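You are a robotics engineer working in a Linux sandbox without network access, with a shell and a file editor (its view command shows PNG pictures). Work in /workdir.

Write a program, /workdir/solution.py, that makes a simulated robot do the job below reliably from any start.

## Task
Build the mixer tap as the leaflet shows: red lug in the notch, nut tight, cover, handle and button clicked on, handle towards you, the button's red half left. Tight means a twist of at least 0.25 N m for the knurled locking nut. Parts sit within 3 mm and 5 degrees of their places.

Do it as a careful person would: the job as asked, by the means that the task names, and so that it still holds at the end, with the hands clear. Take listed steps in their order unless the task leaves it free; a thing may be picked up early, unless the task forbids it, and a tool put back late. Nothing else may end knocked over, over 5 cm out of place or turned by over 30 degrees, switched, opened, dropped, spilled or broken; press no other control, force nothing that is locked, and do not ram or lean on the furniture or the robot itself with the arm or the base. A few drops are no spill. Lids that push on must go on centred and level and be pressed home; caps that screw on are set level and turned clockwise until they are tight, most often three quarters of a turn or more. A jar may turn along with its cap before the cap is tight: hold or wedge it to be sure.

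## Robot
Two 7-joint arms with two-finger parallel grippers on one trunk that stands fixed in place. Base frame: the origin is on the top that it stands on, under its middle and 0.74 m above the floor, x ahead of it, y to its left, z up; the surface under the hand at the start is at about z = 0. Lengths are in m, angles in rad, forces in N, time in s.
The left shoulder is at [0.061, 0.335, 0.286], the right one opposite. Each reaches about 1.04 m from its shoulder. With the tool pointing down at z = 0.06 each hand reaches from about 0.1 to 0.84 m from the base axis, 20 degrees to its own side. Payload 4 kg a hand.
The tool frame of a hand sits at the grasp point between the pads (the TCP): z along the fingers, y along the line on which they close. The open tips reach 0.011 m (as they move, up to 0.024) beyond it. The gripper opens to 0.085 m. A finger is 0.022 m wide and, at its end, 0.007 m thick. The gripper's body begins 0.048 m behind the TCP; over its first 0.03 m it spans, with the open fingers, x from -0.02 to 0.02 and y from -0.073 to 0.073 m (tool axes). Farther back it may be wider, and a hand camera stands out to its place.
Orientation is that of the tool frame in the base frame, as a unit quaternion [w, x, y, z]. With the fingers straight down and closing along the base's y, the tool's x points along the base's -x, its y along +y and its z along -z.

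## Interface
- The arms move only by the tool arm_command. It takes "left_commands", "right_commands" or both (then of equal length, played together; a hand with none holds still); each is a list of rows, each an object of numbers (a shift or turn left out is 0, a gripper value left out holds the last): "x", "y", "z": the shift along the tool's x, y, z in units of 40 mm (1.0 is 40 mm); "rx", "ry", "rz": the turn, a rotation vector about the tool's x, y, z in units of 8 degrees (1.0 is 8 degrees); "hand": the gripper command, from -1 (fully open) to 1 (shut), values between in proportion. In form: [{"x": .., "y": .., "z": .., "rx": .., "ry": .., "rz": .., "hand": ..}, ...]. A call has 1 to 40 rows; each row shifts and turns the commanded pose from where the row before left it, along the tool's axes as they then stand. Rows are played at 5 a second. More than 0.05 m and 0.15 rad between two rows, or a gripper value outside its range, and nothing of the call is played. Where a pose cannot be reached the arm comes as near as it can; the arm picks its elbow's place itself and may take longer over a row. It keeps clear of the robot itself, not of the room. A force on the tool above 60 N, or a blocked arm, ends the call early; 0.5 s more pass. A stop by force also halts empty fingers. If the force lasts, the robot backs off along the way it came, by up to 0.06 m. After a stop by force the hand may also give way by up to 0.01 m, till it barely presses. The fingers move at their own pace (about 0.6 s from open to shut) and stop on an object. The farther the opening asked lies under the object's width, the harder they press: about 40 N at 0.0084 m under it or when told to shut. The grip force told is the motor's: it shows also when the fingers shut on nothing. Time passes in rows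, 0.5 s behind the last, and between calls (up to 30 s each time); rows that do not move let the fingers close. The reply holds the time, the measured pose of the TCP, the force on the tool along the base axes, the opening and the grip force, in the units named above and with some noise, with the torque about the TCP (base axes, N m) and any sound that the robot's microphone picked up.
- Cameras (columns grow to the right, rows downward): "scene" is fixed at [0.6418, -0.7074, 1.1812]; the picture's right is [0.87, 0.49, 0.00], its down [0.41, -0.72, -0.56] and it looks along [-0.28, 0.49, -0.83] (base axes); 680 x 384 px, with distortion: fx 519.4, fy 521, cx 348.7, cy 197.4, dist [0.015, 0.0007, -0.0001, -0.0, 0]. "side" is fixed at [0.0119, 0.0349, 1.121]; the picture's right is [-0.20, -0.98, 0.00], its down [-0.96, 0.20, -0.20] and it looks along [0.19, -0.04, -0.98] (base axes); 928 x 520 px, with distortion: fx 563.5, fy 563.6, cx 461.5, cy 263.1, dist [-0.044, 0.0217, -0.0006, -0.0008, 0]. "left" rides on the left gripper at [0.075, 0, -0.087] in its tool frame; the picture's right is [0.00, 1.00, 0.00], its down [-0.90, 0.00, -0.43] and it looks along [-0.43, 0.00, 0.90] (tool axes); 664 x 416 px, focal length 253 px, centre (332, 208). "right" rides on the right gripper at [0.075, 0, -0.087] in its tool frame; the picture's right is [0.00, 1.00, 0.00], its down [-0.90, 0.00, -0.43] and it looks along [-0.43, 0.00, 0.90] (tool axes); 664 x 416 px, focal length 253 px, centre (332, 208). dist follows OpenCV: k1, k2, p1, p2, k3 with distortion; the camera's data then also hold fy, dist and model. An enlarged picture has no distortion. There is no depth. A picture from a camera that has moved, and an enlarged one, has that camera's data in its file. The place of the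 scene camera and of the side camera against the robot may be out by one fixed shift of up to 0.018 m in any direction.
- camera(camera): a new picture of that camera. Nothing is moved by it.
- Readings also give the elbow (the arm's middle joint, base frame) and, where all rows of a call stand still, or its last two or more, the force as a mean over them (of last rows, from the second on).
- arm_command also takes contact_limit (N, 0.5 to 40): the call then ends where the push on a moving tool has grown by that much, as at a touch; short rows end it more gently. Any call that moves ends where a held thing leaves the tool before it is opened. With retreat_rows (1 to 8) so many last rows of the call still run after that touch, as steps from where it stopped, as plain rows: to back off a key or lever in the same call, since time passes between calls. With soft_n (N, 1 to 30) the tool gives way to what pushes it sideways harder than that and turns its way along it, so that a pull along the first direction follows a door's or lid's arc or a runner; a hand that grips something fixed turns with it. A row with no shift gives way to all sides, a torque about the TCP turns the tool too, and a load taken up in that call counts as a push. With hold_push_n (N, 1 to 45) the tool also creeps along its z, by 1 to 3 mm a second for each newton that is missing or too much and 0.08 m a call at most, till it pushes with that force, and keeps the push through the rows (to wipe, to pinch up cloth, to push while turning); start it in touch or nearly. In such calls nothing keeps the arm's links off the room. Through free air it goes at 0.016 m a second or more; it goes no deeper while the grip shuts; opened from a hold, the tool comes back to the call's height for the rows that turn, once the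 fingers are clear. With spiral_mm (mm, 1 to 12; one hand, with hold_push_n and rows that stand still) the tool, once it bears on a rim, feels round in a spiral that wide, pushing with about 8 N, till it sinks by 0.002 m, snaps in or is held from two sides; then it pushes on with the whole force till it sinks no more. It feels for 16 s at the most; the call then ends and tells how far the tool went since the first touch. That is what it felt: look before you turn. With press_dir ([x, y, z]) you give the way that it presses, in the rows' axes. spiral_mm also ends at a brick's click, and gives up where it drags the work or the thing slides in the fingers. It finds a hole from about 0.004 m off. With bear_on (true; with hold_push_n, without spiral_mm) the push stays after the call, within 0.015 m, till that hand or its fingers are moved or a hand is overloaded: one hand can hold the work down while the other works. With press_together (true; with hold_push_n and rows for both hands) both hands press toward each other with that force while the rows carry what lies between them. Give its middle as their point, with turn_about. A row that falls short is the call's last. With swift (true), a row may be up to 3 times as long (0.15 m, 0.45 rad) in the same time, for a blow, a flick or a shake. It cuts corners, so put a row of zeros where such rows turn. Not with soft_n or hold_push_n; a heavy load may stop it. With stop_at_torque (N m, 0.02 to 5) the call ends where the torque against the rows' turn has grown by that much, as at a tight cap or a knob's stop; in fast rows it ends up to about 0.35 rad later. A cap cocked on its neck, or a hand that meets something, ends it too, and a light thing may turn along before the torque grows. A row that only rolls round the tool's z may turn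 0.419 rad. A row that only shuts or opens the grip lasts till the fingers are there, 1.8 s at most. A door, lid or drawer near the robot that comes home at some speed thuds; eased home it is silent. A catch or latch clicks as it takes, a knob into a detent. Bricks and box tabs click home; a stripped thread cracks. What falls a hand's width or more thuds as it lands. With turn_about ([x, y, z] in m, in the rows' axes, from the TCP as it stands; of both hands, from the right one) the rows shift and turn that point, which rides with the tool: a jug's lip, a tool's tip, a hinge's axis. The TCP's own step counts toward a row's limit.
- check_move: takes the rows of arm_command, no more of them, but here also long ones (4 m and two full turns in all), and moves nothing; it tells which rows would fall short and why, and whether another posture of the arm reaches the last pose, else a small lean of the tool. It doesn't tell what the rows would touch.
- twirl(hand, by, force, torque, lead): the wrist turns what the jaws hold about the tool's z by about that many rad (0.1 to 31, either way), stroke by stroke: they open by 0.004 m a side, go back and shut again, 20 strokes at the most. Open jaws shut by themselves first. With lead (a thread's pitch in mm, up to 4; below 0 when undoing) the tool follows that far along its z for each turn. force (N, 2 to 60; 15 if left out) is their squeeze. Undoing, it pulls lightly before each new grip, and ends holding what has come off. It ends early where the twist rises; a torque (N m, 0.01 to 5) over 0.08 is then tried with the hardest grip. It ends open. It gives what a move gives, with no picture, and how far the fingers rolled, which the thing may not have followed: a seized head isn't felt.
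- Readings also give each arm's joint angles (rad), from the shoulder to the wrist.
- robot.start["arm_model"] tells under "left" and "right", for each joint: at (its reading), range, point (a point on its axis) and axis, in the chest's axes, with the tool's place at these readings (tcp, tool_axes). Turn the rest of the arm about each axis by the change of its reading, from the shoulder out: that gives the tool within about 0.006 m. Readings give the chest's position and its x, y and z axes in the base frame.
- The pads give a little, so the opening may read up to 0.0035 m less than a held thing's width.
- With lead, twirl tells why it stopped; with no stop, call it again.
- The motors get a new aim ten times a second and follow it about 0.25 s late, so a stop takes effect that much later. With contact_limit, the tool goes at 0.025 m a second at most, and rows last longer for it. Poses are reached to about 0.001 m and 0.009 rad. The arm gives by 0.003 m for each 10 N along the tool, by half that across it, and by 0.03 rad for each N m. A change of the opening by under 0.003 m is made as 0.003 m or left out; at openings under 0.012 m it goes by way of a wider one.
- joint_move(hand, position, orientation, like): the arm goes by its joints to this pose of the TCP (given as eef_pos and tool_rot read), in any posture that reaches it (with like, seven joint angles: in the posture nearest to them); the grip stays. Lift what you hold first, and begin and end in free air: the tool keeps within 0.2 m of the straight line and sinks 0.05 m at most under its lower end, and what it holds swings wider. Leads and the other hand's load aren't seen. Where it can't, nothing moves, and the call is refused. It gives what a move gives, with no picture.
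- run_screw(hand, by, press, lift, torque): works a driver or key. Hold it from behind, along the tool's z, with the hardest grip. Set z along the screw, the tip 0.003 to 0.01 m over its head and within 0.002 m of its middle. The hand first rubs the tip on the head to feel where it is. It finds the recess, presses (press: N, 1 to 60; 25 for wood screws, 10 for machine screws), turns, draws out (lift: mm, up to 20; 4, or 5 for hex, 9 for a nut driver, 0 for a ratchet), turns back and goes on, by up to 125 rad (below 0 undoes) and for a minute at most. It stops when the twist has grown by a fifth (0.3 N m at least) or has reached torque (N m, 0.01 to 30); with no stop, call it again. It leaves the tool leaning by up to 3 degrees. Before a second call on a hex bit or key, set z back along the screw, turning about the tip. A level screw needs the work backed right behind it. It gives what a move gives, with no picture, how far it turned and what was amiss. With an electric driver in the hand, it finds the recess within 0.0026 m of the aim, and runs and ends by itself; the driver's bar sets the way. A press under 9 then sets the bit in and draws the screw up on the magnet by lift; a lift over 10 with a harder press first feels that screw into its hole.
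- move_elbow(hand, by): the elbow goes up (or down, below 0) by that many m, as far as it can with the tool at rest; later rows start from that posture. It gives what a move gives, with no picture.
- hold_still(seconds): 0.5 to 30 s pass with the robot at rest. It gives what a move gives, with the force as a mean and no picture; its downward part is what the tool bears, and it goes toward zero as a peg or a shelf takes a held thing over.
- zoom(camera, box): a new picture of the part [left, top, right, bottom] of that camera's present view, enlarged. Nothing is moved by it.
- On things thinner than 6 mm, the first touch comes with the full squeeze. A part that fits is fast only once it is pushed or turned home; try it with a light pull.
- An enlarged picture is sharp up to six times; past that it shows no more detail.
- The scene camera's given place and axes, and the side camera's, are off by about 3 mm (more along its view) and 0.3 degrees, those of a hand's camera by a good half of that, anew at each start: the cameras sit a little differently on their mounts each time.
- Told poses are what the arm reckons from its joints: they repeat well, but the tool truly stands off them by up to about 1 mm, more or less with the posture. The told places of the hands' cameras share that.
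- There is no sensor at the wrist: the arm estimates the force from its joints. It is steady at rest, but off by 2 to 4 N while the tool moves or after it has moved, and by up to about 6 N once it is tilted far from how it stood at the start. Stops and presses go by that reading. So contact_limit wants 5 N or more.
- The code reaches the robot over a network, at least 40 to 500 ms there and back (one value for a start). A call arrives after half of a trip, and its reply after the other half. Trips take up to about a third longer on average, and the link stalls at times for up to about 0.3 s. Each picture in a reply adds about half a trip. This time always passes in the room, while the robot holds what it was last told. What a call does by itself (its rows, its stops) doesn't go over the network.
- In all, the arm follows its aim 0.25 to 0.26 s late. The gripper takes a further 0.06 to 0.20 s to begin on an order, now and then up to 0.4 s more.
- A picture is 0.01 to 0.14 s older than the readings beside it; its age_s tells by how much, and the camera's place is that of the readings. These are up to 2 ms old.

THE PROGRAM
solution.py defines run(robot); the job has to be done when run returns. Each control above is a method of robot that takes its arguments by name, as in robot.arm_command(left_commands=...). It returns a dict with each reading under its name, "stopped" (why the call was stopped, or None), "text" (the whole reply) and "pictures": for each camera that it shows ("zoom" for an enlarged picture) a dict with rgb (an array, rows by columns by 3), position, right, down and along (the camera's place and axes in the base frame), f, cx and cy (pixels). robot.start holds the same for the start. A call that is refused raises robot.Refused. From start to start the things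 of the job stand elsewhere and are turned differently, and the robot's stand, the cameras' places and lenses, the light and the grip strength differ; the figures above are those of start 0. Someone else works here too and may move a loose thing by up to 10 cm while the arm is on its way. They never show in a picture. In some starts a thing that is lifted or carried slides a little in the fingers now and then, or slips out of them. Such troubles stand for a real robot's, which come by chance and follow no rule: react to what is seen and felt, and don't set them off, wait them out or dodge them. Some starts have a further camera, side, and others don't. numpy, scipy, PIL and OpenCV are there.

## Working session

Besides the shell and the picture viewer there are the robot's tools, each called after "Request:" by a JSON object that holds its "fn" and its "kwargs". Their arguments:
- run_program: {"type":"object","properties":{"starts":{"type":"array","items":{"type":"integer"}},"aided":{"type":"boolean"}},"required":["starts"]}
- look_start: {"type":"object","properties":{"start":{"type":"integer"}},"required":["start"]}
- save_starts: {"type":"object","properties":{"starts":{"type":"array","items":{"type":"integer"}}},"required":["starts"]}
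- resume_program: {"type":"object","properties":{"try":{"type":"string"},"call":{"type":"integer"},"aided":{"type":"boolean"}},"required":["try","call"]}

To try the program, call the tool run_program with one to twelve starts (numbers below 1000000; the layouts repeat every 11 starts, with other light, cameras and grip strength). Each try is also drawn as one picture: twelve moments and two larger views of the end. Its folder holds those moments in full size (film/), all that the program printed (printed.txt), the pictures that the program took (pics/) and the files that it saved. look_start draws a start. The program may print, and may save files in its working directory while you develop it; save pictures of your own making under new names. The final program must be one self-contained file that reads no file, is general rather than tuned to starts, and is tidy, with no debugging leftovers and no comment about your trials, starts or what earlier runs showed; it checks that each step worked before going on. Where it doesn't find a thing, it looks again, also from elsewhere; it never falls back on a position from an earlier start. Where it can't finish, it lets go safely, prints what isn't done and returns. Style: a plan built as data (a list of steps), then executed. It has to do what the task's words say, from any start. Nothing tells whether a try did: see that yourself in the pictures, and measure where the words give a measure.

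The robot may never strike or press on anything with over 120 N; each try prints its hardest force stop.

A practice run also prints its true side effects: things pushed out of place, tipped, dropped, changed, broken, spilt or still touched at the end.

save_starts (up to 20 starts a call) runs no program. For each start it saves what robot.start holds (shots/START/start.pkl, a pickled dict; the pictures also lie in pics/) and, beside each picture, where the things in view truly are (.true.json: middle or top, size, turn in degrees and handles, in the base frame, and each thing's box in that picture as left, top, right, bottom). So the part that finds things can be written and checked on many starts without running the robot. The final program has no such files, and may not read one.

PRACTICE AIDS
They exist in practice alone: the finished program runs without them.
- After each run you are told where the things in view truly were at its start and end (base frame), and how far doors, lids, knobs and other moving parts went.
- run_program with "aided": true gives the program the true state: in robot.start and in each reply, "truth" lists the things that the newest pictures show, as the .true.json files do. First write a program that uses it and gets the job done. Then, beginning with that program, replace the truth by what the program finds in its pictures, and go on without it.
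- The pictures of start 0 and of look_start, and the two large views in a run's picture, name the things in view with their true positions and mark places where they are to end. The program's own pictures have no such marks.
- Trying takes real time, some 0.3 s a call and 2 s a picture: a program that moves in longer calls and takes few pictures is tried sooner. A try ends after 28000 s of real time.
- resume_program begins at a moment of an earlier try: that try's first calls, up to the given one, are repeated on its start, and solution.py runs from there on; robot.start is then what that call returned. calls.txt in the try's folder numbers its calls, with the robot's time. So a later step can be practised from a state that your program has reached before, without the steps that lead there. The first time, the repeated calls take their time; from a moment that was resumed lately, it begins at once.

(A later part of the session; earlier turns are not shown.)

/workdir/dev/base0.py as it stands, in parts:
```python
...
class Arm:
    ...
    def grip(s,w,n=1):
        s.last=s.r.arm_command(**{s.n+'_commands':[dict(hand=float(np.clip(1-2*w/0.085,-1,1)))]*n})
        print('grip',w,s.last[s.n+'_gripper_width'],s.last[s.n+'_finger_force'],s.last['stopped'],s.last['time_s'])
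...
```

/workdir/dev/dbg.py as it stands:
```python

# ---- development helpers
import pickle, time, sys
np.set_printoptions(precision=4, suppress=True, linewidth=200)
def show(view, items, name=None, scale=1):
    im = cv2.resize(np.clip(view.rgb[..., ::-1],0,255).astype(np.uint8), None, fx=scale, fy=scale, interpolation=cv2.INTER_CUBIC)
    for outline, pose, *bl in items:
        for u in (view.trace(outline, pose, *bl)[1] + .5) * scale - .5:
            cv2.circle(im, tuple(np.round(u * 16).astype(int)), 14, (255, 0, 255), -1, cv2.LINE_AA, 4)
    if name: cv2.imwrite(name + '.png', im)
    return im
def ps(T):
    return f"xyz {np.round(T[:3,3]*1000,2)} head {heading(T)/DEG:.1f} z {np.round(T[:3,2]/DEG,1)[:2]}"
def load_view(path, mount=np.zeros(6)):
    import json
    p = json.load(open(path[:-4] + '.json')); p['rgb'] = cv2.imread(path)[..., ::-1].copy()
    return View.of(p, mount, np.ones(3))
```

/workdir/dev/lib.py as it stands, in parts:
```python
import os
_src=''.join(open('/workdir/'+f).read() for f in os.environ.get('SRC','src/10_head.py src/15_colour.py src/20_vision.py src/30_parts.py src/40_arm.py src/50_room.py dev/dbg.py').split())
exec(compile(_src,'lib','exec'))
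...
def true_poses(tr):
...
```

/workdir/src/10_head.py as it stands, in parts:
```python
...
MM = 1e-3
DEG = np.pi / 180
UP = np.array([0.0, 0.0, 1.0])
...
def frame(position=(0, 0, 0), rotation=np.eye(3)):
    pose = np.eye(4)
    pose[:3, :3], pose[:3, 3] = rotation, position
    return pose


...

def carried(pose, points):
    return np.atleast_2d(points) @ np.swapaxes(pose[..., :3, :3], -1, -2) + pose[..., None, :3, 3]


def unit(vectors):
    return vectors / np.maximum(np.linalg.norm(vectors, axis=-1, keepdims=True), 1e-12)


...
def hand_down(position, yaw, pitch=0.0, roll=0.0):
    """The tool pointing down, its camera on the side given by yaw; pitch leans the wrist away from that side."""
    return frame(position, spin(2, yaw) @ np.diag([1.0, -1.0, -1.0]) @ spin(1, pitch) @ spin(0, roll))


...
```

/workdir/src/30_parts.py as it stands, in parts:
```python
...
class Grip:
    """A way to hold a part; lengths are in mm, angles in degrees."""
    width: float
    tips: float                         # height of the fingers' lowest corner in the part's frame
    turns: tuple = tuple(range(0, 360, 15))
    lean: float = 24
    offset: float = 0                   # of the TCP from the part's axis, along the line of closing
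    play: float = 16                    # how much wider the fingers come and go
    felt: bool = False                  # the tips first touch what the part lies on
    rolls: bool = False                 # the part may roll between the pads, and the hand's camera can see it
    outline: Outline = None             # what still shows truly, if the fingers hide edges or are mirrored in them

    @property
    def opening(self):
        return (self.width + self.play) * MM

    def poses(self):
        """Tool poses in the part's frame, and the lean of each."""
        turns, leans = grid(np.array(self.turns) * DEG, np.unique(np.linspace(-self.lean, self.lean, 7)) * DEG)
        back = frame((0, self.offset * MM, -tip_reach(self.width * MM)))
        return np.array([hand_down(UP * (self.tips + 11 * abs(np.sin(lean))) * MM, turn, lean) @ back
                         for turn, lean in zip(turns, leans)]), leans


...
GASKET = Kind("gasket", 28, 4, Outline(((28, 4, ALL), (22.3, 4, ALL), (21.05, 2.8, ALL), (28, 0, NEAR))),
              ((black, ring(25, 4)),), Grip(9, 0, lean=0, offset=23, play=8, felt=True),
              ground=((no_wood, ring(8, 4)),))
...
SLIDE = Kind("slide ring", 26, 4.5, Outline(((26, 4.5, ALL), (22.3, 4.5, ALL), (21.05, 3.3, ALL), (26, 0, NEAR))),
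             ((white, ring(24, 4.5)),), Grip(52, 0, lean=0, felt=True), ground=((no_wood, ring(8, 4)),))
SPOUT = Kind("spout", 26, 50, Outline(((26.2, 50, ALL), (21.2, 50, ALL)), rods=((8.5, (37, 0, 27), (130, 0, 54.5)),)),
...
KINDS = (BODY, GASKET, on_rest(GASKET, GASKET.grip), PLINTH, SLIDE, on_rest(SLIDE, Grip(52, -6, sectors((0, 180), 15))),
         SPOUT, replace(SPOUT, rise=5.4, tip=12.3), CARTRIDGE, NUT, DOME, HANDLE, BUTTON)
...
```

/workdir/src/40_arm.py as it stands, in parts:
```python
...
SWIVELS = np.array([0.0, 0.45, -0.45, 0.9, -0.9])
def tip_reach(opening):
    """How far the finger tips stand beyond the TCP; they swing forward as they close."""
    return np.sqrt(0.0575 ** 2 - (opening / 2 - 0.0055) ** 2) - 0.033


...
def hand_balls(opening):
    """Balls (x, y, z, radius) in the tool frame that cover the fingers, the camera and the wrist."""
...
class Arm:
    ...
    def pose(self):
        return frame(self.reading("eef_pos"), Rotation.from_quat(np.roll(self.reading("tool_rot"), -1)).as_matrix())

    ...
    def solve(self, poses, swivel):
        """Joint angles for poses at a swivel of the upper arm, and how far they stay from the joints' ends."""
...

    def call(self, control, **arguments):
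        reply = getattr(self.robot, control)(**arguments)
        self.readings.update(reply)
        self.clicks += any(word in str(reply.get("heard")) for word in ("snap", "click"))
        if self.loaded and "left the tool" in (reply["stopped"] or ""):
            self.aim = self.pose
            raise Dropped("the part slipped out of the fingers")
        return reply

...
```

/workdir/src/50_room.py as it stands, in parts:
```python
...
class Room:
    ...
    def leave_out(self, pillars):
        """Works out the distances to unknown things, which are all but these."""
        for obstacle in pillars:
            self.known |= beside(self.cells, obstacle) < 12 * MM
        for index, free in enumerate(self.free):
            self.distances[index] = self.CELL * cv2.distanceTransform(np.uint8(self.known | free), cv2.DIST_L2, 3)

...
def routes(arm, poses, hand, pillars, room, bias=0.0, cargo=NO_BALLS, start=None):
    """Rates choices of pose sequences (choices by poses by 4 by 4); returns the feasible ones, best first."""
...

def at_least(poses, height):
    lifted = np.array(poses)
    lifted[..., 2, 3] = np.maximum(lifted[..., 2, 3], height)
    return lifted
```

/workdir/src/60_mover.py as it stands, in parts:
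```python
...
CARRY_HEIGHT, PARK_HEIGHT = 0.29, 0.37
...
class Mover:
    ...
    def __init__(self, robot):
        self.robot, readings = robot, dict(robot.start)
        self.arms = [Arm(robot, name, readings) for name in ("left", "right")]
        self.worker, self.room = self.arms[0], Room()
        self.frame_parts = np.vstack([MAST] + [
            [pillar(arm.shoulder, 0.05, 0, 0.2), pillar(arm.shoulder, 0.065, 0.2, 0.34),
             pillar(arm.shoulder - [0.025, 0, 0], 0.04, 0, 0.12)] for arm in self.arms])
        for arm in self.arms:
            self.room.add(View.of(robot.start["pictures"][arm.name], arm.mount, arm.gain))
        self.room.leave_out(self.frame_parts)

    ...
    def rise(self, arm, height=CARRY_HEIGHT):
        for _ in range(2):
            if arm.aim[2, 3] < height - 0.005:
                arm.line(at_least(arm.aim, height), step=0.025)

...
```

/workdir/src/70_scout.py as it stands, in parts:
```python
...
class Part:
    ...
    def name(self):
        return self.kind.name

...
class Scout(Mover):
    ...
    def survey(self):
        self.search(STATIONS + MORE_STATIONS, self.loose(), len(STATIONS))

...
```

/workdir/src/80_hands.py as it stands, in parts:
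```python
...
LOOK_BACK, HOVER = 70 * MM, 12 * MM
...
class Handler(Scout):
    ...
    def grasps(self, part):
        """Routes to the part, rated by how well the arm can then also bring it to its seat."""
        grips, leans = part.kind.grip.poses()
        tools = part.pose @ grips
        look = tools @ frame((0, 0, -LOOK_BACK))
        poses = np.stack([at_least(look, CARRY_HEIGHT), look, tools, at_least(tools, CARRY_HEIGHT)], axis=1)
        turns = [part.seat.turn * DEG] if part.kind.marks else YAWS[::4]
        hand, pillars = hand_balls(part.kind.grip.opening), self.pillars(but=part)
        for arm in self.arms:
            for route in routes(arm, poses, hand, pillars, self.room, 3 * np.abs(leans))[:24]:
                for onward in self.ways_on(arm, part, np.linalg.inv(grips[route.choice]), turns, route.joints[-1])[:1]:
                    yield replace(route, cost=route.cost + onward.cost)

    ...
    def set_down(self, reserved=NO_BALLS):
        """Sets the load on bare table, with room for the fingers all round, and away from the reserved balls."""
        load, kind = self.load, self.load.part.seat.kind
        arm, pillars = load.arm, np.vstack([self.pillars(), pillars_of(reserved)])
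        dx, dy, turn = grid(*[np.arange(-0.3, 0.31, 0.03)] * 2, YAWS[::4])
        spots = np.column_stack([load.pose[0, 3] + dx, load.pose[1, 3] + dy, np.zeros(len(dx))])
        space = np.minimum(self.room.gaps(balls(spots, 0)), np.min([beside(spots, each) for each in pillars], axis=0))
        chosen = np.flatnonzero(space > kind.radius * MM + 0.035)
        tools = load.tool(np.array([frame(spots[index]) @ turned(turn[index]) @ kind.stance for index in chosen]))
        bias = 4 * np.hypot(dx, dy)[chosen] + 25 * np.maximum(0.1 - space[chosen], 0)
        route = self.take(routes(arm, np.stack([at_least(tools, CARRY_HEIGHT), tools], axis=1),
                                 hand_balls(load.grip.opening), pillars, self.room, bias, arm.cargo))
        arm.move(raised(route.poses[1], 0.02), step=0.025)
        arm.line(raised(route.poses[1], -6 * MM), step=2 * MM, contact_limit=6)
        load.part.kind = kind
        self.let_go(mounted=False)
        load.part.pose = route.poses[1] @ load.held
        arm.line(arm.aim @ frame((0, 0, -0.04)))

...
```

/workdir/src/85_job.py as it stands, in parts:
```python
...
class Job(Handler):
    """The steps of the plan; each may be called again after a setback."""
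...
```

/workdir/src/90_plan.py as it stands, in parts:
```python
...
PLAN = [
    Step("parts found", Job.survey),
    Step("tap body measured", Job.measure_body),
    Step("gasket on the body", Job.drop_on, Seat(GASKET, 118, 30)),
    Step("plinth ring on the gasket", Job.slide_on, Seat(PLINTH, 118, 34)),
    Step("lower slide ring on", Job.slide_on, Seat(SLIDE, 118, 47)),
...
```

Request:
{"fn": "run_program", "kwargs": {"starts": [1,2,4,5]}}

```text
start 1: the program ran to its end; ended at 783 s after 366 calls; force stops 0; side effects: none; picture: runs/025_start1/film.png
truly, at the start (base frame, m): base gasket middle [0.168, 0.331, 0.016], turned -85.0 degrees; plinth ring middle [0.076, 0.201, 0.007], turned -134.0 degrees; slide ring middle [0.175, 0.245, 0.016], turned -85.0 degrees; swivel spout middle [0.372, -0.063, 0.025], turned -178.0 degrees; slide ring middle [0.183, 0.16, 0.016], turned -85.0 degrees; valve cartridge middle [0.252, 0.268, 0.036], turned -156.0 degrees; knurled locking nut middle [0.305, 0.115, 0.008], turned -144.0 degrees; dome cover middle [0.295, -0.397, 0.012], turned -138.0 degrees; tap handle middle [0.18, -0.289, 0.017], turned 110.0 degrees; hot and cold button middle [0.416, -0.338, 0.006], turned -84.0 degrees; tap carton middle [0.58, 0.42, 0.035], turned -86.0 degrees; mixer tap leaflet middle [0.543, -0.056, 0.133], turned -98.0 degrees
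truly, at the end (base frame, m): base gasket middle [0.205, -0.049, 0.032], turned 1.0 degrees; plinth ring middle [0.206, -0.05, 0.041], turned 118.0 degrees; slide ring middle [0.205, -0.051, 0.105], turned -94.0 degrees; swivel spout middle [0.127, -0.05, 0.086], turned -90.0 degrees; slide ring middle [0.205, -0.05, 0.049], turned -20.0 degrees; valve cartridge middle [0.203, -0.05, 0.116], turned -90.0 degrees; knurled locking nut middle [0.205, -0.05, 0.115], turned 168.0 degrees; dome cover middle [0.205, -0.05, 0.12], turned -137.0 degrees; tap handle middle [0.17, -0.049, 0.153], turned -91.0 degrees; hot and cold button middle [0.204, -0.05, 0.164], turned -90.0 degrees; ring rest middle [0.176, 0.245, 0.007], turned -85.0 degrees; mixer tap leaflet middle [0.543, -0.056, 0.133], turned -98.0 degrees; prop block middle [0.175, -0.373, 0.017], turned -90.0 degrees
[0.15] p[ 416.7 -341.6  289.7] F[0.9 0.6 0. ] w36.9 
   #337 t736 r arm_c6  p[ 417.5 -341.8   95.5] F[0.2 0.5 1.1] w36.9 
    f061_lying_button q 0.93 xyz [ 416.34 -338.07   -0.03] head 95.6 z [ 0. -0.] | d [-0.5  3.5 -0. ] 2.6deg
   #339 t738 r arm_c3  p[ 416.4 -338.4   38.7] F[0.4 0.9 0.7] w36.9 
   #340 t739 r arm_c1  p[ 415.9 -337.6   40. ] F[1.1 1.1 0.9] w36.9 
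    f062_still_button q 0.81 d [ 0.2  0.2 -0.1]
   #342 t742 r arm_c4 {'contact_limit': 6} p[ 416.6 -337.9   25.2] F[ 0.2 -0.1 -0.7] w36.9 
   #343 t743 r arm_c1 [0.81] p[ 416.6 -337.7   25.3] F[ 0.1 -0.1 -0.8] w20.1 
   #344 t745 r arm_c5  p[ 416.5 -337.9   60.6] F[ 0.6  1.3 -1. ] w20.1 
   #345 t748 r arm_c10  p[ 415.9 -338.   289.8] F[0.4 0.9 0.6] w20.1 
   #346 t749 l arm_c4  p[203.4 -50.5 289.8] F[ 1.   1.4 -0.5] w0.0 
   #347 t752 l joint0  p[189.8 221.1 369.7] F[1.  0.1 1.6] w0.0 
   #349 t757 r joint0  p[205.4 -49.6 290.1] F[ 2.4 -0.6 -0.1] w20.1 
  take right cost 0.07 yaw -15 lean 0 swivel -0.00
   #350 t758 r arm_c4  p[205.6 -49.7 207.7] F[1.1 0.3 0.1] w20.1 
    f063_gripped_button q 0.68 xyz [204.79 -49.42 181.68] head 89.9 z [-0.  -0.1] | d [-0.4  0.6 -0.7] 0.3deg
   #352 t760 r arm_c1  p[206.2 -50.5 196.5] F[ 0.1  0.  -0.1] w20.1 
   #353 t763 r arm_c8 {'contact_limit': 7} p[205.6 -49.9 184.2] F[-1.  -0.8  6.2] w20.1 
  lower to 155.3 -> 157.9
   #354 t764 r arm_c1 [0.15] p[205.5 -50.  184.3] F[-0.2 -0.7  0.4] w36.1 
   #355 t766 r arm_c2  p[206.  -50.1 219.2] F[ 0.8 -0.1  0.2] w36.1 
    f064_seated_button q 0.82 xyz [205.05 -49.85 158.71] head 89.9 z [ 0.4 -0. ] | d [-0.4 -0.1  1.1] 0.5deg
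  inspect button 1.1 mm -0.1 deg
   #357 t768 r arm_c3  p[205.9 -50.5 290.9] F[ 0.8  0.8 -0.4] w36.1 
   #359 t769 r joint0  p[205.2 -49.4 290.2] F[ 1.3  0.8 -1.4] w36.1 
  take right cost 0.01 yaw -15 lean 0 swivel -0.00
   #360 t771 r arm_c1 [1.0] p[205.3 -49.6 290.3] F[ 1.4  0.6 -1.3] w0.0 
   #361 t772 r arm_c3  p[204.9 -50.2 219.2] F[1.3 0.7 0. ] w0.0 
   #362 t773 r arm_c1  p[205.7 -49.7 199.1] F[1.9 1.2 1.5] w0.0 
   #363 t779 r arm_c26 {'contact_limit': 38} p[205.9 -49.4 193.1] F[0.3 0.6 1.5] w0.0 heard: snap stopped in row 24 (right hand): TOUCH
   #364 t780 r arm_c2  p[205.7 -49.4 218.4] F[ 0.9  0.5 -0.4] w0.0 
    f065_seated_button q 0.60 xyz [204.68 -49.49 157.35] head 89.6 z [ 0.3 -0. ] | d [-0.8  0.2 -0.2] 0.4deg
  inspect button -0.2 mm -0.3 deg
=== 13 hands clear (call 365, t 780, real 347)
   #366 t782 r arm_c3  p[205.  -49.7 289.3] F[ 1.2  0.  -0.5] w0.0 
The tap is built.

start 2: the program ran to its end; ended at 102 s after 64 calls; force stops 0; side effects: none; picture: runs/025_start2/film.png
truly, at the start (base frame, m): base gasket middle [0.238, 0.341, 0.016], turned -94.0 degrees; plinth ring middle [0.321, 0.293, 0.007], turned -143.0 degrees; slide ring middle [0.231, 0.255, 0.016], turned -94.0 degrees; swivel spout middle [0.105, -0.189, 0.025], turned -103.0 degrees; slide ring middle [0.225, 0.17, 0.016], turned -94.0 degrees; valve cartridge middle [0.136, -0.012, 0.036], turned -70.0 degrees; knurled locking nut middle [0.013, 0.151, 0.008], turned -5.0 degrees; dome cover middle [0.329, -0.289, 0.012], turned 167.0 degrees; tap handle middle [0.337, -0.177, 0.017], turned 97.0 degrees; hot and cold button middle [0.4, -0.307, 0.006], turned 163.0 degrees; mixer tap leaflet middle [0.518, 0.094, 0.133], turned -85.0 degrees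; tap carton middle [0.63, 0.47, 0.035], turned -86.0 degrees; ring rest middle [0.231, 0.255, 0.007], turned -94.0 degrees
truly, at the end (base frame, m): base gasket middle [0.238, 0.341, 0.016], turned -94.0 degrees; plinth ring middle [0.321, 0.293, 0.007], turned -143.0 degrees; slide ring middle [0.231, 0.255, 0.016], turned -94.0 degrees; swivel spout middle [0.105, -0.189, 0.025], turned -103.0 degrees; slide ring middle [0.225, 0.17, 0.016], turned -94.0 degrees; valve cartridge middle [0.136, -0.012, 0.036], turned -70.0 degrees; knurled locking nut middle [0.013, 0.151, 0.008], turned -5.0 degrees; dome cover middle [0.329, -0.289, 0.012], turned 167.0 degrees; tap handle middle [0.337, -0.177, 0.017], turned 97.0 degrees; hot and cold button middle [0.4, -0.307, 0.006], turned 163.0 degrees; mixer tap leaflet middle [0.518, 0.094, 0.133], turned -85.0 degrees; ring rest middle [0.231, 0.255, 0.007], turned -94.0 degrees; prop block middle [0.225, -0.323, 0.017], turned -90.0 degrees
rm_c7  p[254.   -0.4 200.3] F[-1.   0.8 -2.7] w85.2 
    f003_sighted_tap q 0.82 xyz [252.43   0.34  -3.62] head 180.0 z [ 0. -0.] | d [-0.3 -1.5 -0.6] 0.0deg
   #46 t81 l arm_c7  p[253.9  -0.7 149.3] F[-0.3  0.6 -3.2] w85.2 
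    f004_sighted_tap q 0.77 xyz [253.77  -1.35  -3.32] head 180.0 z [ 0. -0.] | d [ 1.3 -1.7  0.3] 0.0deg
   #48 t83 l arm_c3  p[254.4  -0.5 250.6] F[-1.4 -1.2 -3.1] w85.2 
    f005_sighted_tap q 0.79 xyz [253.95  -0.92  -3.41] head 180.0 z [ 0. -0.] | d [ 0.2  0.4 -0.1] 0.0deg
  calib left [-0.9 -0.4 -3.4  0.2  0.5  0.4] xyz [254.38   0.79  -0.37] head 180.0 z [0. 0.]
   #50 t84 l arm_c2  p[254.4  -0.4 290.5] F[-0.9 -1.4 -3.7] w85.2 
   #51 t87 l joint0  p[ 29.9 163.4 369.6] F[ 0.7  0.1 -1.7] w85.2 
   #53 t91 r joint0  p[254.6  -0.2 290.1] F[ 0.2  0.1 -0.5] w85.2 
  take right cost 0.08 yaw -160 lean 0 swivel -0.00
   #54 t92 r arm_c1  p[254.8  -0.4 290.2] F[ 0.2 -0.1 -0.4] w85.2 
    f006_sighted_tap q 0.74 xyz [255.07  -0.24  -0.7 ] head 180.0 z [-0.  0.] | d [ 0.9  0.3 -0.7] 0.0deg
   #56 t94 r arm_c4  p[254.4  -0.8 149.5] F[ 0.6  0.6 -0.6] w85.2 
    f007_sighted_tap q 0.81 xyz [255.33  -0.8   -0.86] head 180.0 z [0. 0.] | d [ 0.3 -0.6 -0.2] 0.0deg
   #58 t96 r arm_c7  p[253.8  -0.4 200.4] F[1.9 0.3 1.5] w85.2 
    f008_sighted_tap q 0.81 xyz [255.54  -0.01  -0.75] head 180.0 z [-0.  0.] | d [0.2 0.8 0.1] 0.0deg
   #60 t99 r arm_c7  p[254.3  -0.6 150.2] F[ 1.8 -0.4  2.6] w85.2 
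    f009_sighted_tap q 0.80 xyz [255.13   0.53  -0.78] head 180.0 z [-0.  0.] | d [-0.4  0.5 -0. ] 0.0deg
   #62 t100 r arm_c3  p[254.3  -1.1 250.2] F[ 1.4  0.3 -0.2] w85.2 
    f010_sighted_tap q 0.77 xyz [254.81   0.25  -1.  ] head 180.0 z [-0.  0.] | d [-0.3 -0.3 -0.2] 0.0deg
  calib right [-0.6 -0.4 -0.8 -1.7  0.5  0.3] xyz [254.79  -0.19  -0.13] head 180.0 z [0. 0.]
=== 2 gasket on the body (call 63, t 100, real 101)
gasket on the body: no way there is clear
gasket on the body: no way there is clear
gasket on the body: no way there is clear
gasket on the body: no way there is clear
gasket on the body: no way there is clear
gasket on the body: no way there is clear
=== 13 hands clear (call 63, t 100, real 101)
   #64 t102 r arm_c2  p[254.6  -0.8 290.2] F[ 1.3 -0.3  0.2] w85.2 
Not done: gasket on the body; plinth ring on the gasket; lower slide ring on; room made for the spout; spout on; upper slide ring on; cartridge in, its red lug in the notch; nut tight; dome cover clicked on; handle clicked on, towards the robot; button clicked on, red half left

start 4: the program ran to its end; ended at 734 s after 332 calls; force stops 0; side effects: none; picture: runs/025_start4/film.png
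truly, at the start (base frame, m): base gasket middle [0.201, 0.278, 0.016], turned -93.0 degrees; plinth ring middle [-0.029, 0.094, 0.007], turned -91.0 degrees; slide ring middle [0.195, 0.192, 0.016], turned -93.0 degrees; swivel spout middle [0.263, -0.058, 0.037], turned -156.0 degrees; slide ring middle [0.19, 0.106, 0.016], turned -93.0 degrees; valve cartridge middle [0.248, 0.391, 0.036], turned 154.0 degrees; knurled locking nut middle [0.403, 0.224, 0.008], turned 101.0 degrees; dome cover middle [0.354, -0.421, 0.012], turned 2.0 degrees; tap handle middle [0.21, -0.241, 0.017], turned 87.0 degrees; hot and cold button middle [0.285, -0.325, 0.006], turned -10.0 degrees; mixer tap leaflet middle [0.51, -0.047, 0.133], turned -86.0 degrees; tap carton middle [0.58, 0.42, 0.035], turned -86.0 degrees; ring rest middle [0.195, 0.192, 0.007], turned -93.0 degrees
truly, at the end (base frame, m): base gasket middle [0.205, -0.05, 0.032], turned -61.0 degrees; plinth ring middle [0.205, -0.05, 0.041], turned -136.0 degrees; slide ring middle [0.205, -0.05, 0.049], turned -76.0 degrees; swivel spout middle [0.127, -0.051, 0.086], turned -89.0 degrees; slide ring middle [0.205, -0.05, 0.105], turned -25.0 degrees; valve cartridge middle [0.204, -0.05, 0.116], turned -90.0 degrees; knurled locking nut middle [0.205, -0.05, 0.115], turned -2.0 degrees; dome cover middle [0.205, -0.05, 0.12], turned 46.0 degrees; tap handle middle [0.171, -0.051, 0.153], turned -89.0 degrees; hot and cold button middle [0.205, -0.05, 0.164], turned -90.0 degrees; mixer tap leaflet middle [0.51, -0.047, 0.133], turned -86.0 degrees; ring rest middle [0.197, 0.192, 0.007], turned -93.0 degrees; prop block middle [0.175, -0.373, 0.017], turned -90.0 degrees
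1.2 -0.8 -1.5] w34.1 
   #304 t687 l joint0  p[ 277.3 -301.7  289.8] F[ 0.4 -1.   0.9] w0.0 
  take left cost 1.13 yaw -71 lean 16 swivel 0.00
   #305 t688 l arm_c1 [0.15] p[ 277.4 -301.9  290. ] F[-0.5 -1.3  0.5] w36.0 
   #306 t690 l arm_c6  p[ 277.9 -302.2   95.6] F[ 0.6 -2.2  0.4] w36.0 
    f055_lying_button q 0.96 xyz [ 284.76 -326.25    0.05] head 170.0 z [-0. -0.] | d [-0.8  0.1  0.1] 1.2deg
   #308 t692 l arm_c3  p[ 281.2 -316.7   41.3] F[-0.3 -0.1 -0.1] w36.0 
    f056_still_button q 0.89 d [ 0.1  0.1 -0.2]
   #310 t695 l arm_c4 {'contact_limit': 6} p[ 282.3 -320.9   28.4] F[-0.1 -0.4 -1.2] w36.0 
   #311 t696 l arm_c1 [0.81] p[ 282.3 -320.8   28.5] F[ 0.  -0.4 -1.1] w19.6 
   #312 t698 l arm_c5  p[ 282.1 -319.8   63. ] F[ 1.  -1.9  0.3] w19.6 
   #313 t701 l arm_c10  p[ 282.3 -320.3  289.9] F[ 0.3 -0.7 -0.8] w19.6 
   #315 t707 l joint0  p[210.3 -47.6 290.1] F[-0.9 -0.5  2. ] w19.6 
  take left cost 0.11 yaw -150 lean 16 swivel 0.00
   #316 t709 l arm_c4  p[210.5 -47.4 210.3] F[ 0.9 -1.4  1.5] w19.6 
    f057_gripped_button q 0.82 xyz [206.46 -50.69 182.24] head 90.0 z [-0.  -0.6] | d [0.9 0.1 0.4] 0.6deg
   #318 t711 l arm_c1  p[209.1 -47.9 198.4] F[ 0.6 -1.3  1.4] w19.6 
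   #319 t714 l arm_c8 {'contact_limit': 7} p[209.4 -47.9 186.9] F[0.5 0.7 0.8] w19.6 heard: snap stopped in row 8 (left hand): TOUCH
  lower to 155.3 -> 158.6
   #320 t715 l arm_c1 [0.15] p[209.5 -48.  187.9] F[0.  0.3 0.6] w36.0 
   #321 t716 l arm_c2  p[209.6 -47.4 219.2] F[-0.1 -1.2  1.9] w36.0 
    f058_seated_button q 0.93 xyz [205.85 -51.7  158.08] head 89.9 z [0.1 0.2] | d [ 0.5 -0.4  0.5] 0.2deg
  inspect button 0.5 mm -0.1 deg
   #323 t718 l arm_c3  p[209.3 -46.9 290.7] F[0.5 0.2 0.2] w36.0 
   #325 t720 l joint0  p[204.8 -51.7 289.9] F[0.  0.3 1.6] w36.0 
  take left cost 0.02 yaw 180 lean 0 swivel 0.00
   #326 t722 l arm_c1 [1.0] p[205.5 -51.7 289.9] F[0.4 0.1 1.6] w0.0 
   #327 t723 l arm_c3  p[205.2 -50.9 219.1] F[-0.5 -1.6 -0.3] w0.0 
   #328 t724 l arm_c1  p[205.1 -51.2 199. ] F[-0.1 -1.4  0.8] w0.0 
   #329 t730 l arm_c26 {'contact_limit': 38} p[205.  -51.7 192.8] F[-1.1 -0.8  4.7] w0.0 stopped in row 26 (left hand): TOUCH
   #330 t732 l arm_c2  p[205.  -51.5 219. ] F[ 1.3 -1.5  0.2] w0.0 
    f059_seated_button q 0.70 xyz [206.05 -51.76 157.55] head 89.6 z [-0.2  0. ] | d [ 0.7 -0.5 -0. ] 0.4deg
  inspect button -0.0 mm -0.3 deg
=== 13 hands clear (call 331, t 732, real 335)
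   #332 t734 l arm_c3  p[205.2 -51.1 289.9] F[ 1.6 -2.4  0.6] w0.0 
The tap is built.

start 5: the program ran to its end; ended at 99 s after 65 calls; force stops 0; side effects: none; picture: runs/025_start5/film.png
truly, at the start (base frame, m): base gasket middle [0.225, 0.331, 0.016], turned -90.0 degrees; plinth ring middle [0.122, 0.163, 0.007], turned -150.0 degrees; slide ring middle [0.225, 0.245, 0.016], turned -90.0 degrees; swivel spout middle [0.088, -0.219, 0.025], turned -104.0 degrees; slide ring middle [0.225, 0.159, 0.016], turned -90.0 degrees; valve cartridge middle [0.473, 0.393, 0.036], turned 137.0 degrees; knurled locking nut middle [0.322, 0.16, 0.008], turned -77.0 degrees; dome cover middle [0.316, -0.38, 0.012], turned -51.0 degrees; tap handle middle [0.37, -0.1, 0.017], turned -78.0 degrees; hot and cold button middle [0.351, -0.183, 0.006], turned -51.0 degrees; mixer tap leaflet middle [0.564, 0.075, 0.133], turned -86.0 degrees; ring rest middle [0.225, 0.245, 0.007], turned -90.0 degrees; tap carton middle [0.63, 0.47, 0.035], turned -86.0 degrees
truly, at the end (base frame, m): base gasket middle [0.225, 0.331, 0.016], turned -90.0 degrees; plinth ring middle [0.122, 0.163, 0.007], turned -150.0 degrees; slide ring middle [0.225, 0.245, 0.016], turned -90.0 degrees; swivel spout middle [0.088, -0.219, 0.025], turned -104.0 degrees; slide ring middle [0.225, 0.159, 0.016], turned -90.0 degrees; valve cartridge middle [0.473, 0.393, 0.036], turned 137.0 degrees; knurled locking nut middle [0.322, 0.16, 0.008], turned -77.0 degrees; dome cover middle [0.316, -0.38, 0.012], turned -51.0 degrees; tap handle middle [0.37, -0.1, 0.017], turned -78.0 degrees; hot and cold button middle [0.351, -0.183, 0.006], turned -51.0 degrees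; mixer tap leaflet middle [0.564, 0.075, 0.133], turned -86.0 degrees; ring rest middle [0.225, 0.245, 0.007], turned -90.0 degrees; prop block middle [0.225, -0.323, 0.017], turned -90.0 degrees
 #45 t77 l arm_c7  p[253.2  -2.7 199.9] F[ 0.3 -1.2  0.9] w85.3 
    f003_sighted_tap q 0.81 xyz [256.91  -1.04   2.34] head 179.9 z [ 0. -0.] | d [ 1.4  0.6 -0.2] 0.0deg
   #47 t80 l arm_c7  p[253.6  -3.2 150.3] F[ 1.  -0.3  1.1] w85.3 
    f004_sighted_tap q 0.73 xyz [257.67   0.19   2.48] head 179.9 z [ 0. -0.] | d [0.8 1.2 0.1] 0.0deg
   #49 t81 l arm_c3  p[253.8  -2.7 250.7] F[0.3 0.5 0.6] w85.3 
    f005_sighted_tap q 0.77 xyz [257.85   0.04   2.74] head 179.9 z [0. 0.] | d [ 0.2 -0.1  0.3] 0.0deg
  calib left [-1.1  0.1  2.5  0.  -0.8 -0.2] xyz [255.97   0.04   0.35] head 179.9 z [0. 0.]
   #51 t83 l arm_c2  p[253.6  -2.3 290.1] F[ 0.1 -0.5  0.5] w85.3 
   #52 t85 l joint0  p[ 30.2 163.  369.9] F[-0.4  0.   0.2] w85.3 
   #54 t89 r joint0  p[253.3  -2.2 290.3] F[-0.3  0.3 -2.8] w85.3 
  take right cost 0.07 yaw -160 lean 0 swivel -0.00
   #55 t90 r arm_c1  p[253.7  -2.5 290.2] F[-0.2  0.3 -2.8] w85.3 
    f006_sighted_tap q 0.75 xyz [253.32   0.92   0.96] head 179.9 z [-0.  0.] | d [-0.2  3.7  1. ] 0.0deg
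   #57 t91 r arm_c4  p[253.7  -3.2 149.3] F[-2.7 -0.2 -0.5] w85.3 
    f007_sighted_tap q 0.79 xyz [253.62   1.13   0.6 ] head 179.9 z [0. 0.] | d [ 0.3  0.2 -0.4] 0.0deg
   #59 t94 r arm_c7  p[253.6  -3.3 199.8] F[-1.5  0.6 -2.7] w85.3 
    f008_sighted_tap q 0.77 xyz [253.19  -0.77   0.78] head 179.9 z [-0.  0.] | d [-0.4 -1.9  0.2] 0.0deg
   #61 t96 r arm_c7  p[253.6  -2.4 149.8] F[-1.   0.1 -1.9] w85.3 
    f009_sighted_tap q 0.80 xyz [254.28  -1.6    0.58] head 179.9 z [-0.  0.] | d [ 1.1 -0.8 -0.2] 0.0deg
   #63 t97 r arm_c3  p[253.8  -2.7 249.7] F[-0.4 -1.  -0.5] w85.3 
    f010_sighted_tap q 0.76 xyz [254.19  -1.76   0.9 ] head 179.9 z [-0.  0.] | d [-0.1 -0.2  0.3] 0.0deg
  calib right [1.1 0.8 1.  0.1 1.1 0.3] xyz [254.85  -0.07   0.12] head 179.9 z [0. 0.]
=== 2 gasket on the body (call 64, t 97, real 101)
gasket on the body: no way there is clear
gasket on the body: no way there is clear
gasket on the body: no way there is clear
gasket on the body: no way there is clear
gasket on the body: no way there is clear
gasket on the body: no way there is clear
=== 13 hands clear (call 64, t 97, real 101)
   #65 t99 r arm_c2  p[253.4  -3.2 289.9] F[-0.3 -0.2 -1.5] w85.3 
Not done: gasket on the body; plinth ring on the gasket; lower slide ring on; room made for the spout; spout on; upper slide ring on; cartridge in, its red lug in the notch; nut tight; dome cover clicked on; handle clicked on, towards the robot; button clicked on, red half left
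```

```bash
cd /workdir; ls shots; cat > dev/off.py <<'E'
import os,glob,gzip
os.environ['SRC']=' '.join(sorted(f[9:] for f in glob.glob('/workdir/src/[1-9]*.py')))+' dev/dbg.py'
exec(open('/workdir/dev/lib.py').read())
class Fake:
    Refused=Exception
def load_job(run,i):
    st=pickle.load(gzip.open(f'/workdir/runs/{run}/state{i}.pkl','rb'))
    r=Fake();r.start=pickle.load(open('/workdir/shots/0/start.pkl','rb'));r.start.update(st['start'])
    job=Job(r,[s.seat for s in PLAN if s.seat]);job.tap=st['tap']
    for p,(k,*x) in zip(job.parts.values(),st['parts']): p.kind=KINDS[k];p.pose,p.last_place,p.mounted,p.clicked=x[:4]
    for a,x in zip(job.arms,st['arms']): a.mount,a.tap,a.gain=x
    job.room.free,job.room.known=st['room'];job.room.leave_out(job.pillars())
    return job
E
cat > dev/o1.py <<'E'
exec(open('/workdir/dev/off.py').read())
for run in ('025_start2','025_start5'):
    job=load_job(run,2);part=list(job.parts.values())[0]
    print(ps(part.pose),part.kind.rise)
    for p in job.parts.values(): print('  ',p.name,p.kind.rise,ps(p.pose))
    grips,leans=part.kind.grip.poses();tools=part.pose@grips;look=tools@frame((0,0,-LOOK_BACK))
    poses=np.stack([at_least(look,CARRY_HEIGHT),look,tools,at_least(tools,CARRY_HEIGHT)],axis=1)
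    hand,pillars=hand_balls(part.kind.grip.opening),job.pillars(but=part)
    for arm in job.arms:
        print(arm.name,arm.shoulder,arm.range.T)
        for sw in SWIVELS:
            j,sl=arm.solve(poses,sw);print(sw,np.round(sl.min(-1).max(),2),j[sl.min(-1).argmax(),2])
        print(len(routes(arm,poses,hand,pillars,job.room)))
E
python3 dev/o1.py
```

```text
0
1
10
11
12
13
14
15
16
17
18
19
2
3
4
5
6
7
8
9
xyz [236.21 338.82  13.81] head -92.7 z [-0.  0.] 14
   gasket 14 xyz [236.21 338.82  13.81] head -92.7 z [-0.  0.]
   plinth ring 0 xyz [319.96 291.92  -0.05] head -0.0 z [0. 0.]
   slide ring 14 xyz [229.15 256.46  13.88] head 86.5 z [-0. -0.]
   spout 5.4 xyz [ 185.11 -206.28    5.4 ] head 166.9 z [-12.1   2.1]
   slide ring 14 xyz [222.66 171.36  13.88] head 87.5 z [-0. -0.]
   cartridge 0 xyz [136.1  -11.88   0.01] head -159.1 z [-0. -0.]
   nut 0 xyz [ 13.58 153.33  -0.06] head 0.0 z [-0. -0.]
   dome cover 0 xyz [ 327.5  -288.51    0.04] head 0.0 z [-0.  0.]
   handle 0 xyz [ 300.85 -181.03   -0.03] head 7.3 z [-0.  0.]
   button 0 xyz [ 398.44 -307.12   -0.01] head -13.3 z [-0.  0.]
left [0.06   0.3297 0.2857] [[-3.0543 -2.1991 -3.0543  0.0349 -3.0543 -2.042  -3.0543]
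 [ 3.0543  2.1991  3.0543  2.5307  3.0543  2.042   3.0543]]
0.0 -0.11 [-0.0404  0.4644  0.      2.6426 -0.0001  0.0346 -1.4838]
0.45 -0.11 [ 0.294   0.5002  0.45    2.6426 -1.3781  0.2142 -0.0437]
-0.45 -0.11 [-0.3748  0.5002 -0.45    2.6426  1.3781  0.2142 -2.9242]
0.9 -1.0 [ 0.517   0.6288  0.9     2.7909  1.4296 -0.4841  0.4836]
-0.9 -1.0 [-0.6498  0.6288 -0.9     2.7909 -1.4295 -0.4841  2.8836]
0
right [ 0.06   -0.3303  0.2857] [[-3.0543 -2.1991 -3.0543  0.0349 -3.0543 -2.042  -3.0543]
 [ 3.0543  2.1991  3.0543  2.5307  3.0543  2.042   3.0543]]
0.0 -0.25 [ 1.346   1.1793 -0.      0.7102  0.      1.2521 -2.9633]
0.45 -0.25 [ 1.216   1.207  -0.45    0.7102  0.4371  1.2882 -3.133 ]
-0.45 -0.25 [ 1.476   1.207   0.45    0.7102 -0.4371  1.2882 -2.7935]
0.9 -0.25 [ 1.1103  1.2873 -0.9     0.7102  0.8697  1.3929  3.0101]
-0.9 -0.25 [ 1.5817  1.2873  0.9     0.7102 -0.8697  1.3929 -2.6534]
0
xyz [226.28 329.84  13.88] head 88.9 z [-0.  0.] 14
   gasket 14 xyz [226.28 329.84  13.88] head 88.9 z [-0.  0.]
   plinth ring 0 xyz [123.26 160.66  -0.01] head 0.0 z [-0. -0.]
   slide ring 14 xyz [224.76 159.47  14.03] head -89.8 z [-0.  0.]
   spout 5.4 xyz [ 170.34 -242.49    5.4 ] head 165.7 z [-11.8   3.1]
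   slide ring 14 xyz [224.54 245.97  14.05] head -89.9 z [ 0. -0.]
   cartridge 0 xyz [472.82 393.47   0.05] head 45.3 z [ 0. -0.]
   nut 0 xyz [324.59 157.43   0.  ] head -0.0 z [ 0. -0.]
   dome cover 0 xyz [ 314.61 -383.55    0.08] head 0.0 z [-0.  0.]
   handle 0 xyz [402.   -95.81   0.02] head -168.2 z [-0. -0.]
   button 0 xyz [ 352.04 -183.62   -0.01] head 131.1 z [-0.  0.]
left [0.06   0.3297 0.2857] [[-3.0543 -2.1991 -3.0543  0.0349 -3.0543 -2.042  -3.0543]
 [ 3.0543  2.1991  3.0543  2.5307  3.0543  2.042   3.0543]]
0.0 -0.14 [ 0.0016  0.4626  0.      2.6742 -0.0008  0.0047 -1.5525]
0.45 -0.14 [ 0.3331  0.498   0.45    2.6742 -1.514   0.2097  0.0293]
-0.45 -0.14 [-0.33    0.498  -0.45    2.6742  1.514   0.2096 -3.1359]
0.9 -1.0 [ 0.6279  0.6246  0.9     2.6742 -1.4817  0.4779  0.0873]
-0.9 -1.0 [-0.6247  0.6246 -0.9     2.6742  1.4817  0.4779  3.0893]
0
right [ 0.06   -0.3303  0.2857] [[-3.0543 -2.1991 -3.0543  0.0349 -3.0543 -2.042  -3.0543]
 [ 3.0543  2.1991  3.0543  2.5307  3.0543  2.042   3.0543]]
0.0 0.02 [ 1.3252  1.0886 -0.      0.9188  0.      1.1342 -1.6061]
0.45 0.02 [ 1.1592  1.1226 -0.45    0.9188  0.4381  1.1787 -1.8235]
-0.45 0.02 [ 1.4913  1.1226  0.45    0.9188 -0.4381  1.1787 -1.3887]
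0.9 0.02 [ 1.023   1.2233 -0.9     0.9188  0.8669  1.3099 -2.0042]
-0.9 0.02 [ 1.6275  1.2233  0.9     0.9188 -0.8669  1.3099 -1.208 ]
0
```

```bash
cd /workdir; python3 - <<'E'
p='src/40_arm.py';s=open(p).read()
s=s.replace('''    def call(self, control''','''    def overhead(self, poses, height):
        """The poses raised to the height, and drawn towards the shoulder where they would be out of reach."""
        lifted = at_least(poses, height)
        wrist = lifted[..., :3, 3] - self.lengths[2] * lifted[..., :3, 2] - self.shoulder
        reach = np.sqrt(np.maximum((self.lengths[:2].sum() - 0.02) ** 2 - wrist[..., 2:] ** 2, 0))
        beyond = np.linalg.norm(wrist[..., :2], axis=-1, keepdims=True) - reach
        lifted[..., :2, 3] -= unit(wrist[..., :2]) * np.clip(beyond, 0, 0.1)
        return lifted

    def call(self, control''')
open(p,'w').write(s)
p='src/50_room.py';s=open(p).read()
a=s.index('def at_least');blk=s[a:].rstrip()+'\n'
s=s[:a]
open(p,'w').write(s)
p='src/10_head.py';s=open(p).read()
s=s.replace('def carried(',blk+'\n\ndef carried(')
open(p,'w').write(s)
p='src/60_mover.py';s=open(p).read()
s=s.replace("arm.line(at_least(arm.aim, height), step=0.025)","arm.line(arm.overhead(arm.aim, height), step=0.025)")
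open(p,'w').write(s)
p='src/80_hands.py';s=open(p).read()
s=s.replace('''        poses = np.stack([at_least(look, CARRY_HEIGHT), look, tools, at_least(tools, CARRY_HEIGHT)], axis=1)
''','')
s=s.replace('''        for arm in self.arms:
            for route in routes(arm, poses, hand, pillars, self.room, 3''','''        for arm in self.arms:
            poses = np.stack([arm.overhead(look, CARRY_HEIGHT), look, tools, arm.overhead(tools, CARRY_HEIGHT)], axis=1)
            for route in routes(arm, poses, hand, pillars, self.room, 3''')
s=s.replace("np.stack([at_least(tools, CARRY_HEIGHT), tools], axis=1),\n                                 hand_balls(load","np.stack([arm.overhead(tools, CARRY_HEIGHT), tools], axis=1),\n                                 hand_balls(load")
open(p,'w').write(s)
p='src/30_parts.py';s=open(p).read()
s=s.replace('''        back = frame((0, self.offset * MM, -tip_reach(self.width * MM)))
        return np.array([hand_down(UP * (self.tips + 11 * abs(np.sin(lean))) * MM, turn, lean) @ back
                         for turn, lean in zip(turns, leans)]), leans
''','''        to_low_corner = 17 * np.sin(leans) * self.felt
        heights = self.tips + (11 - np.abs(to_low_corner)) * np.abs(np.sin(leans))
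        return np.array([hand_down(UP * height * MM, turn, lean)
                         @ frame((aside * MM, self.offset * MM, -tip_reach(self.width * MM)))
                         for turn, lean, aside, height in zip(turns, leans, to_low_corner, heights)]), leans
''')
s=s.replace("Grip(9, 0, lean=0, offset=23","Grip(9, 0, offset=23").replace("Grip(52, 0, lean=0, felt=True)","Grip(52, 0, felt=True)")
s=s.replace("# the tips first touch what the part lies on","# a thin part: the tips first touch what it lies on")
open(p,'w').write(s)
E
cat > dev/o2.py <<'E'
exec(open('/workdir/dev/off.py').read())
for n in range(11):
    tr=pickle.load(open(sorted(glob.glob(f'/workdir/runs/*_start{n}/survey.pkl'))[-1],'rb'))['truth']
    print(n,[(k.name[:4],np.round(P[:2,3],2).tolist()) for k,P in true_poses(tr) if k.name in('gasket','slide ring')])
job=load_job('025_start5',2);parts=list(job.parts.values());part=parts[0]
for p in parts[1:]: p.pose=None
job.room.free[:]=True;job.room.leave_out(job.pillars())
xs=np.arange(0.0,0.45,0.05)
print('y\\x',xs)
for y in np.arange(0.6,0.14,-0.05):
    line=f'{y:.2f} '
    for x in xs:
        part.pose[:2,3]=x,y
        rs=sorted(job.grasps(part),key=lambda r:r.cost)
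        line+=f"{rs[0].arm.name[0]}{np.arccos(-rs[0].poses[2][2,2])/DEG:2.0f}/{rs[0].cost:4.1f} " if rs else '   --    '
    print(line,flush=True)
E
time python3 dev/o2.py
```

```text
0 [('gask', [0.3, 0.28]), ('slid', [0.28, 0.19]), ('slid', [0.26, 0.11])]
1 [('gask', [0.17, 0.33]), ('slid', [0.18, 0.24]), ('slid', [0.18, 0.16])]
2 [('gask', [0.24, 0.34]), ('slid', [0.23, 0.26]), ('slid', [0.22, 0.17])]
3 [('gask', [0.14, 0.23]), ('slid', [0.16, 0.15]), ('slid', [0.19, 0.06])]
4 [('gask', [0.2, 0.28]), ('slid', [0.2, 0.19]), ('slid', [0.19, 0.11])]
5 [('gask', [0.22, 0.33]), ('slid', [0.22, 0.24]), ('slid', [0.22, 0.16])]
6 [('gask', [0.17, 0.18]), ('slid', [0.14, 0.1]), ('slid', [0.1, 0.02])]
7 [('gask', [0.4, 0.31]), ('slid', [0.36, 0.23]), ('slid', [0.32, 0.16])]
8 [('gask', [0.21, 0.23]), ('slid', [0.21, 0.15]), ('slid', [0.21, 0.06])]
9 [('gask', [0.17, 0.27]), ('slid', [0.19, 0.19]), ('slid', [0.21, 0.1])]
10 [('gask', [0.26, 0.56]), ('slid', [0.3, 0.49]), ('slid', [0.34, 0.42])]
y\x [0.   0.05 0.1  0.15 0.2  0.25 0.3  0.35 0.4 ]
0.60 l 0/ 0.9 l 0/ 1.0 l 0/ 0.9 l 0/ 0.7 l 0/ 0.5 l 0/ 0.2 l 0/ 0.2 l 0/ 0.2 l 0/ 0.3 
0.55 l 0/ 1.5 l24/ 1.6 l16/ 1.6 l 0/ 1.3 l 0/ 1.0 l 0/ 0.6 l 0/ 0.2 l 0/ 0.2 l 0/ 0.2 
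0.50 l24/ 2.2 l16/ 2.3 l24/ 2.2 l24/ 1.9 l 8/ 1.6 l 0/ 1.1 l 0/ 0.6 l 0/ 0.2 l 0/ 0.2 
0.45 l24/ 2.7    --    l24/ 2.8 r24/ 2.3 r16/ 1.7 l 8/ 1.5 l 0/ 0.9 l 0/ 0.3 l 0/ 0.2 
0.40    --       --       --    r24/ 2.3 r 8/ 1.3 r 8/ 1.3 l 0/ 1.1 l 0/ 0.5 l 0/ 0.2 
0.35    --       --       --    r24/ 2.1 r 0/ 0.9 r 0/ 0.9 r 0/ 0.9 l 0/ 0.6 l 0/ 0.2 
0.30    --       --       --    r16/ 1.3 r 0/ 0.4 r 0/ 0.7 r 0/ 0.8 l 0/ 0.6 l 0/ 0.1 
0.25 r 8/ 1.0 r24/ 1.9 r16/ 1.3 r 0/ 0.5 r 0/ 0.3 r 0/ 0.3 r 0/ 0.4 r 0/ 0.4 l 0/ 0.1 
0.20 r 0/ 0.4 r 0/ 0.4 r 0/ 0.4 r 0/ 0.3 r 0/ 0.2 r 0/ 0.2 r 0/ 0.2 l 0/ 0.2 l 0/ 0.1 
0.15 r 0/ 0.2 r 0/ 0.2 r 0/ 0.2 r 0/ 0.2 r 0/ 0.2 r 0/ 0.2 r 0/ 0.2 l 0/ 0.1 l 0/ 0.1 
real	0m12.988s
user	0m12.826s
sys	0m0.240s
```

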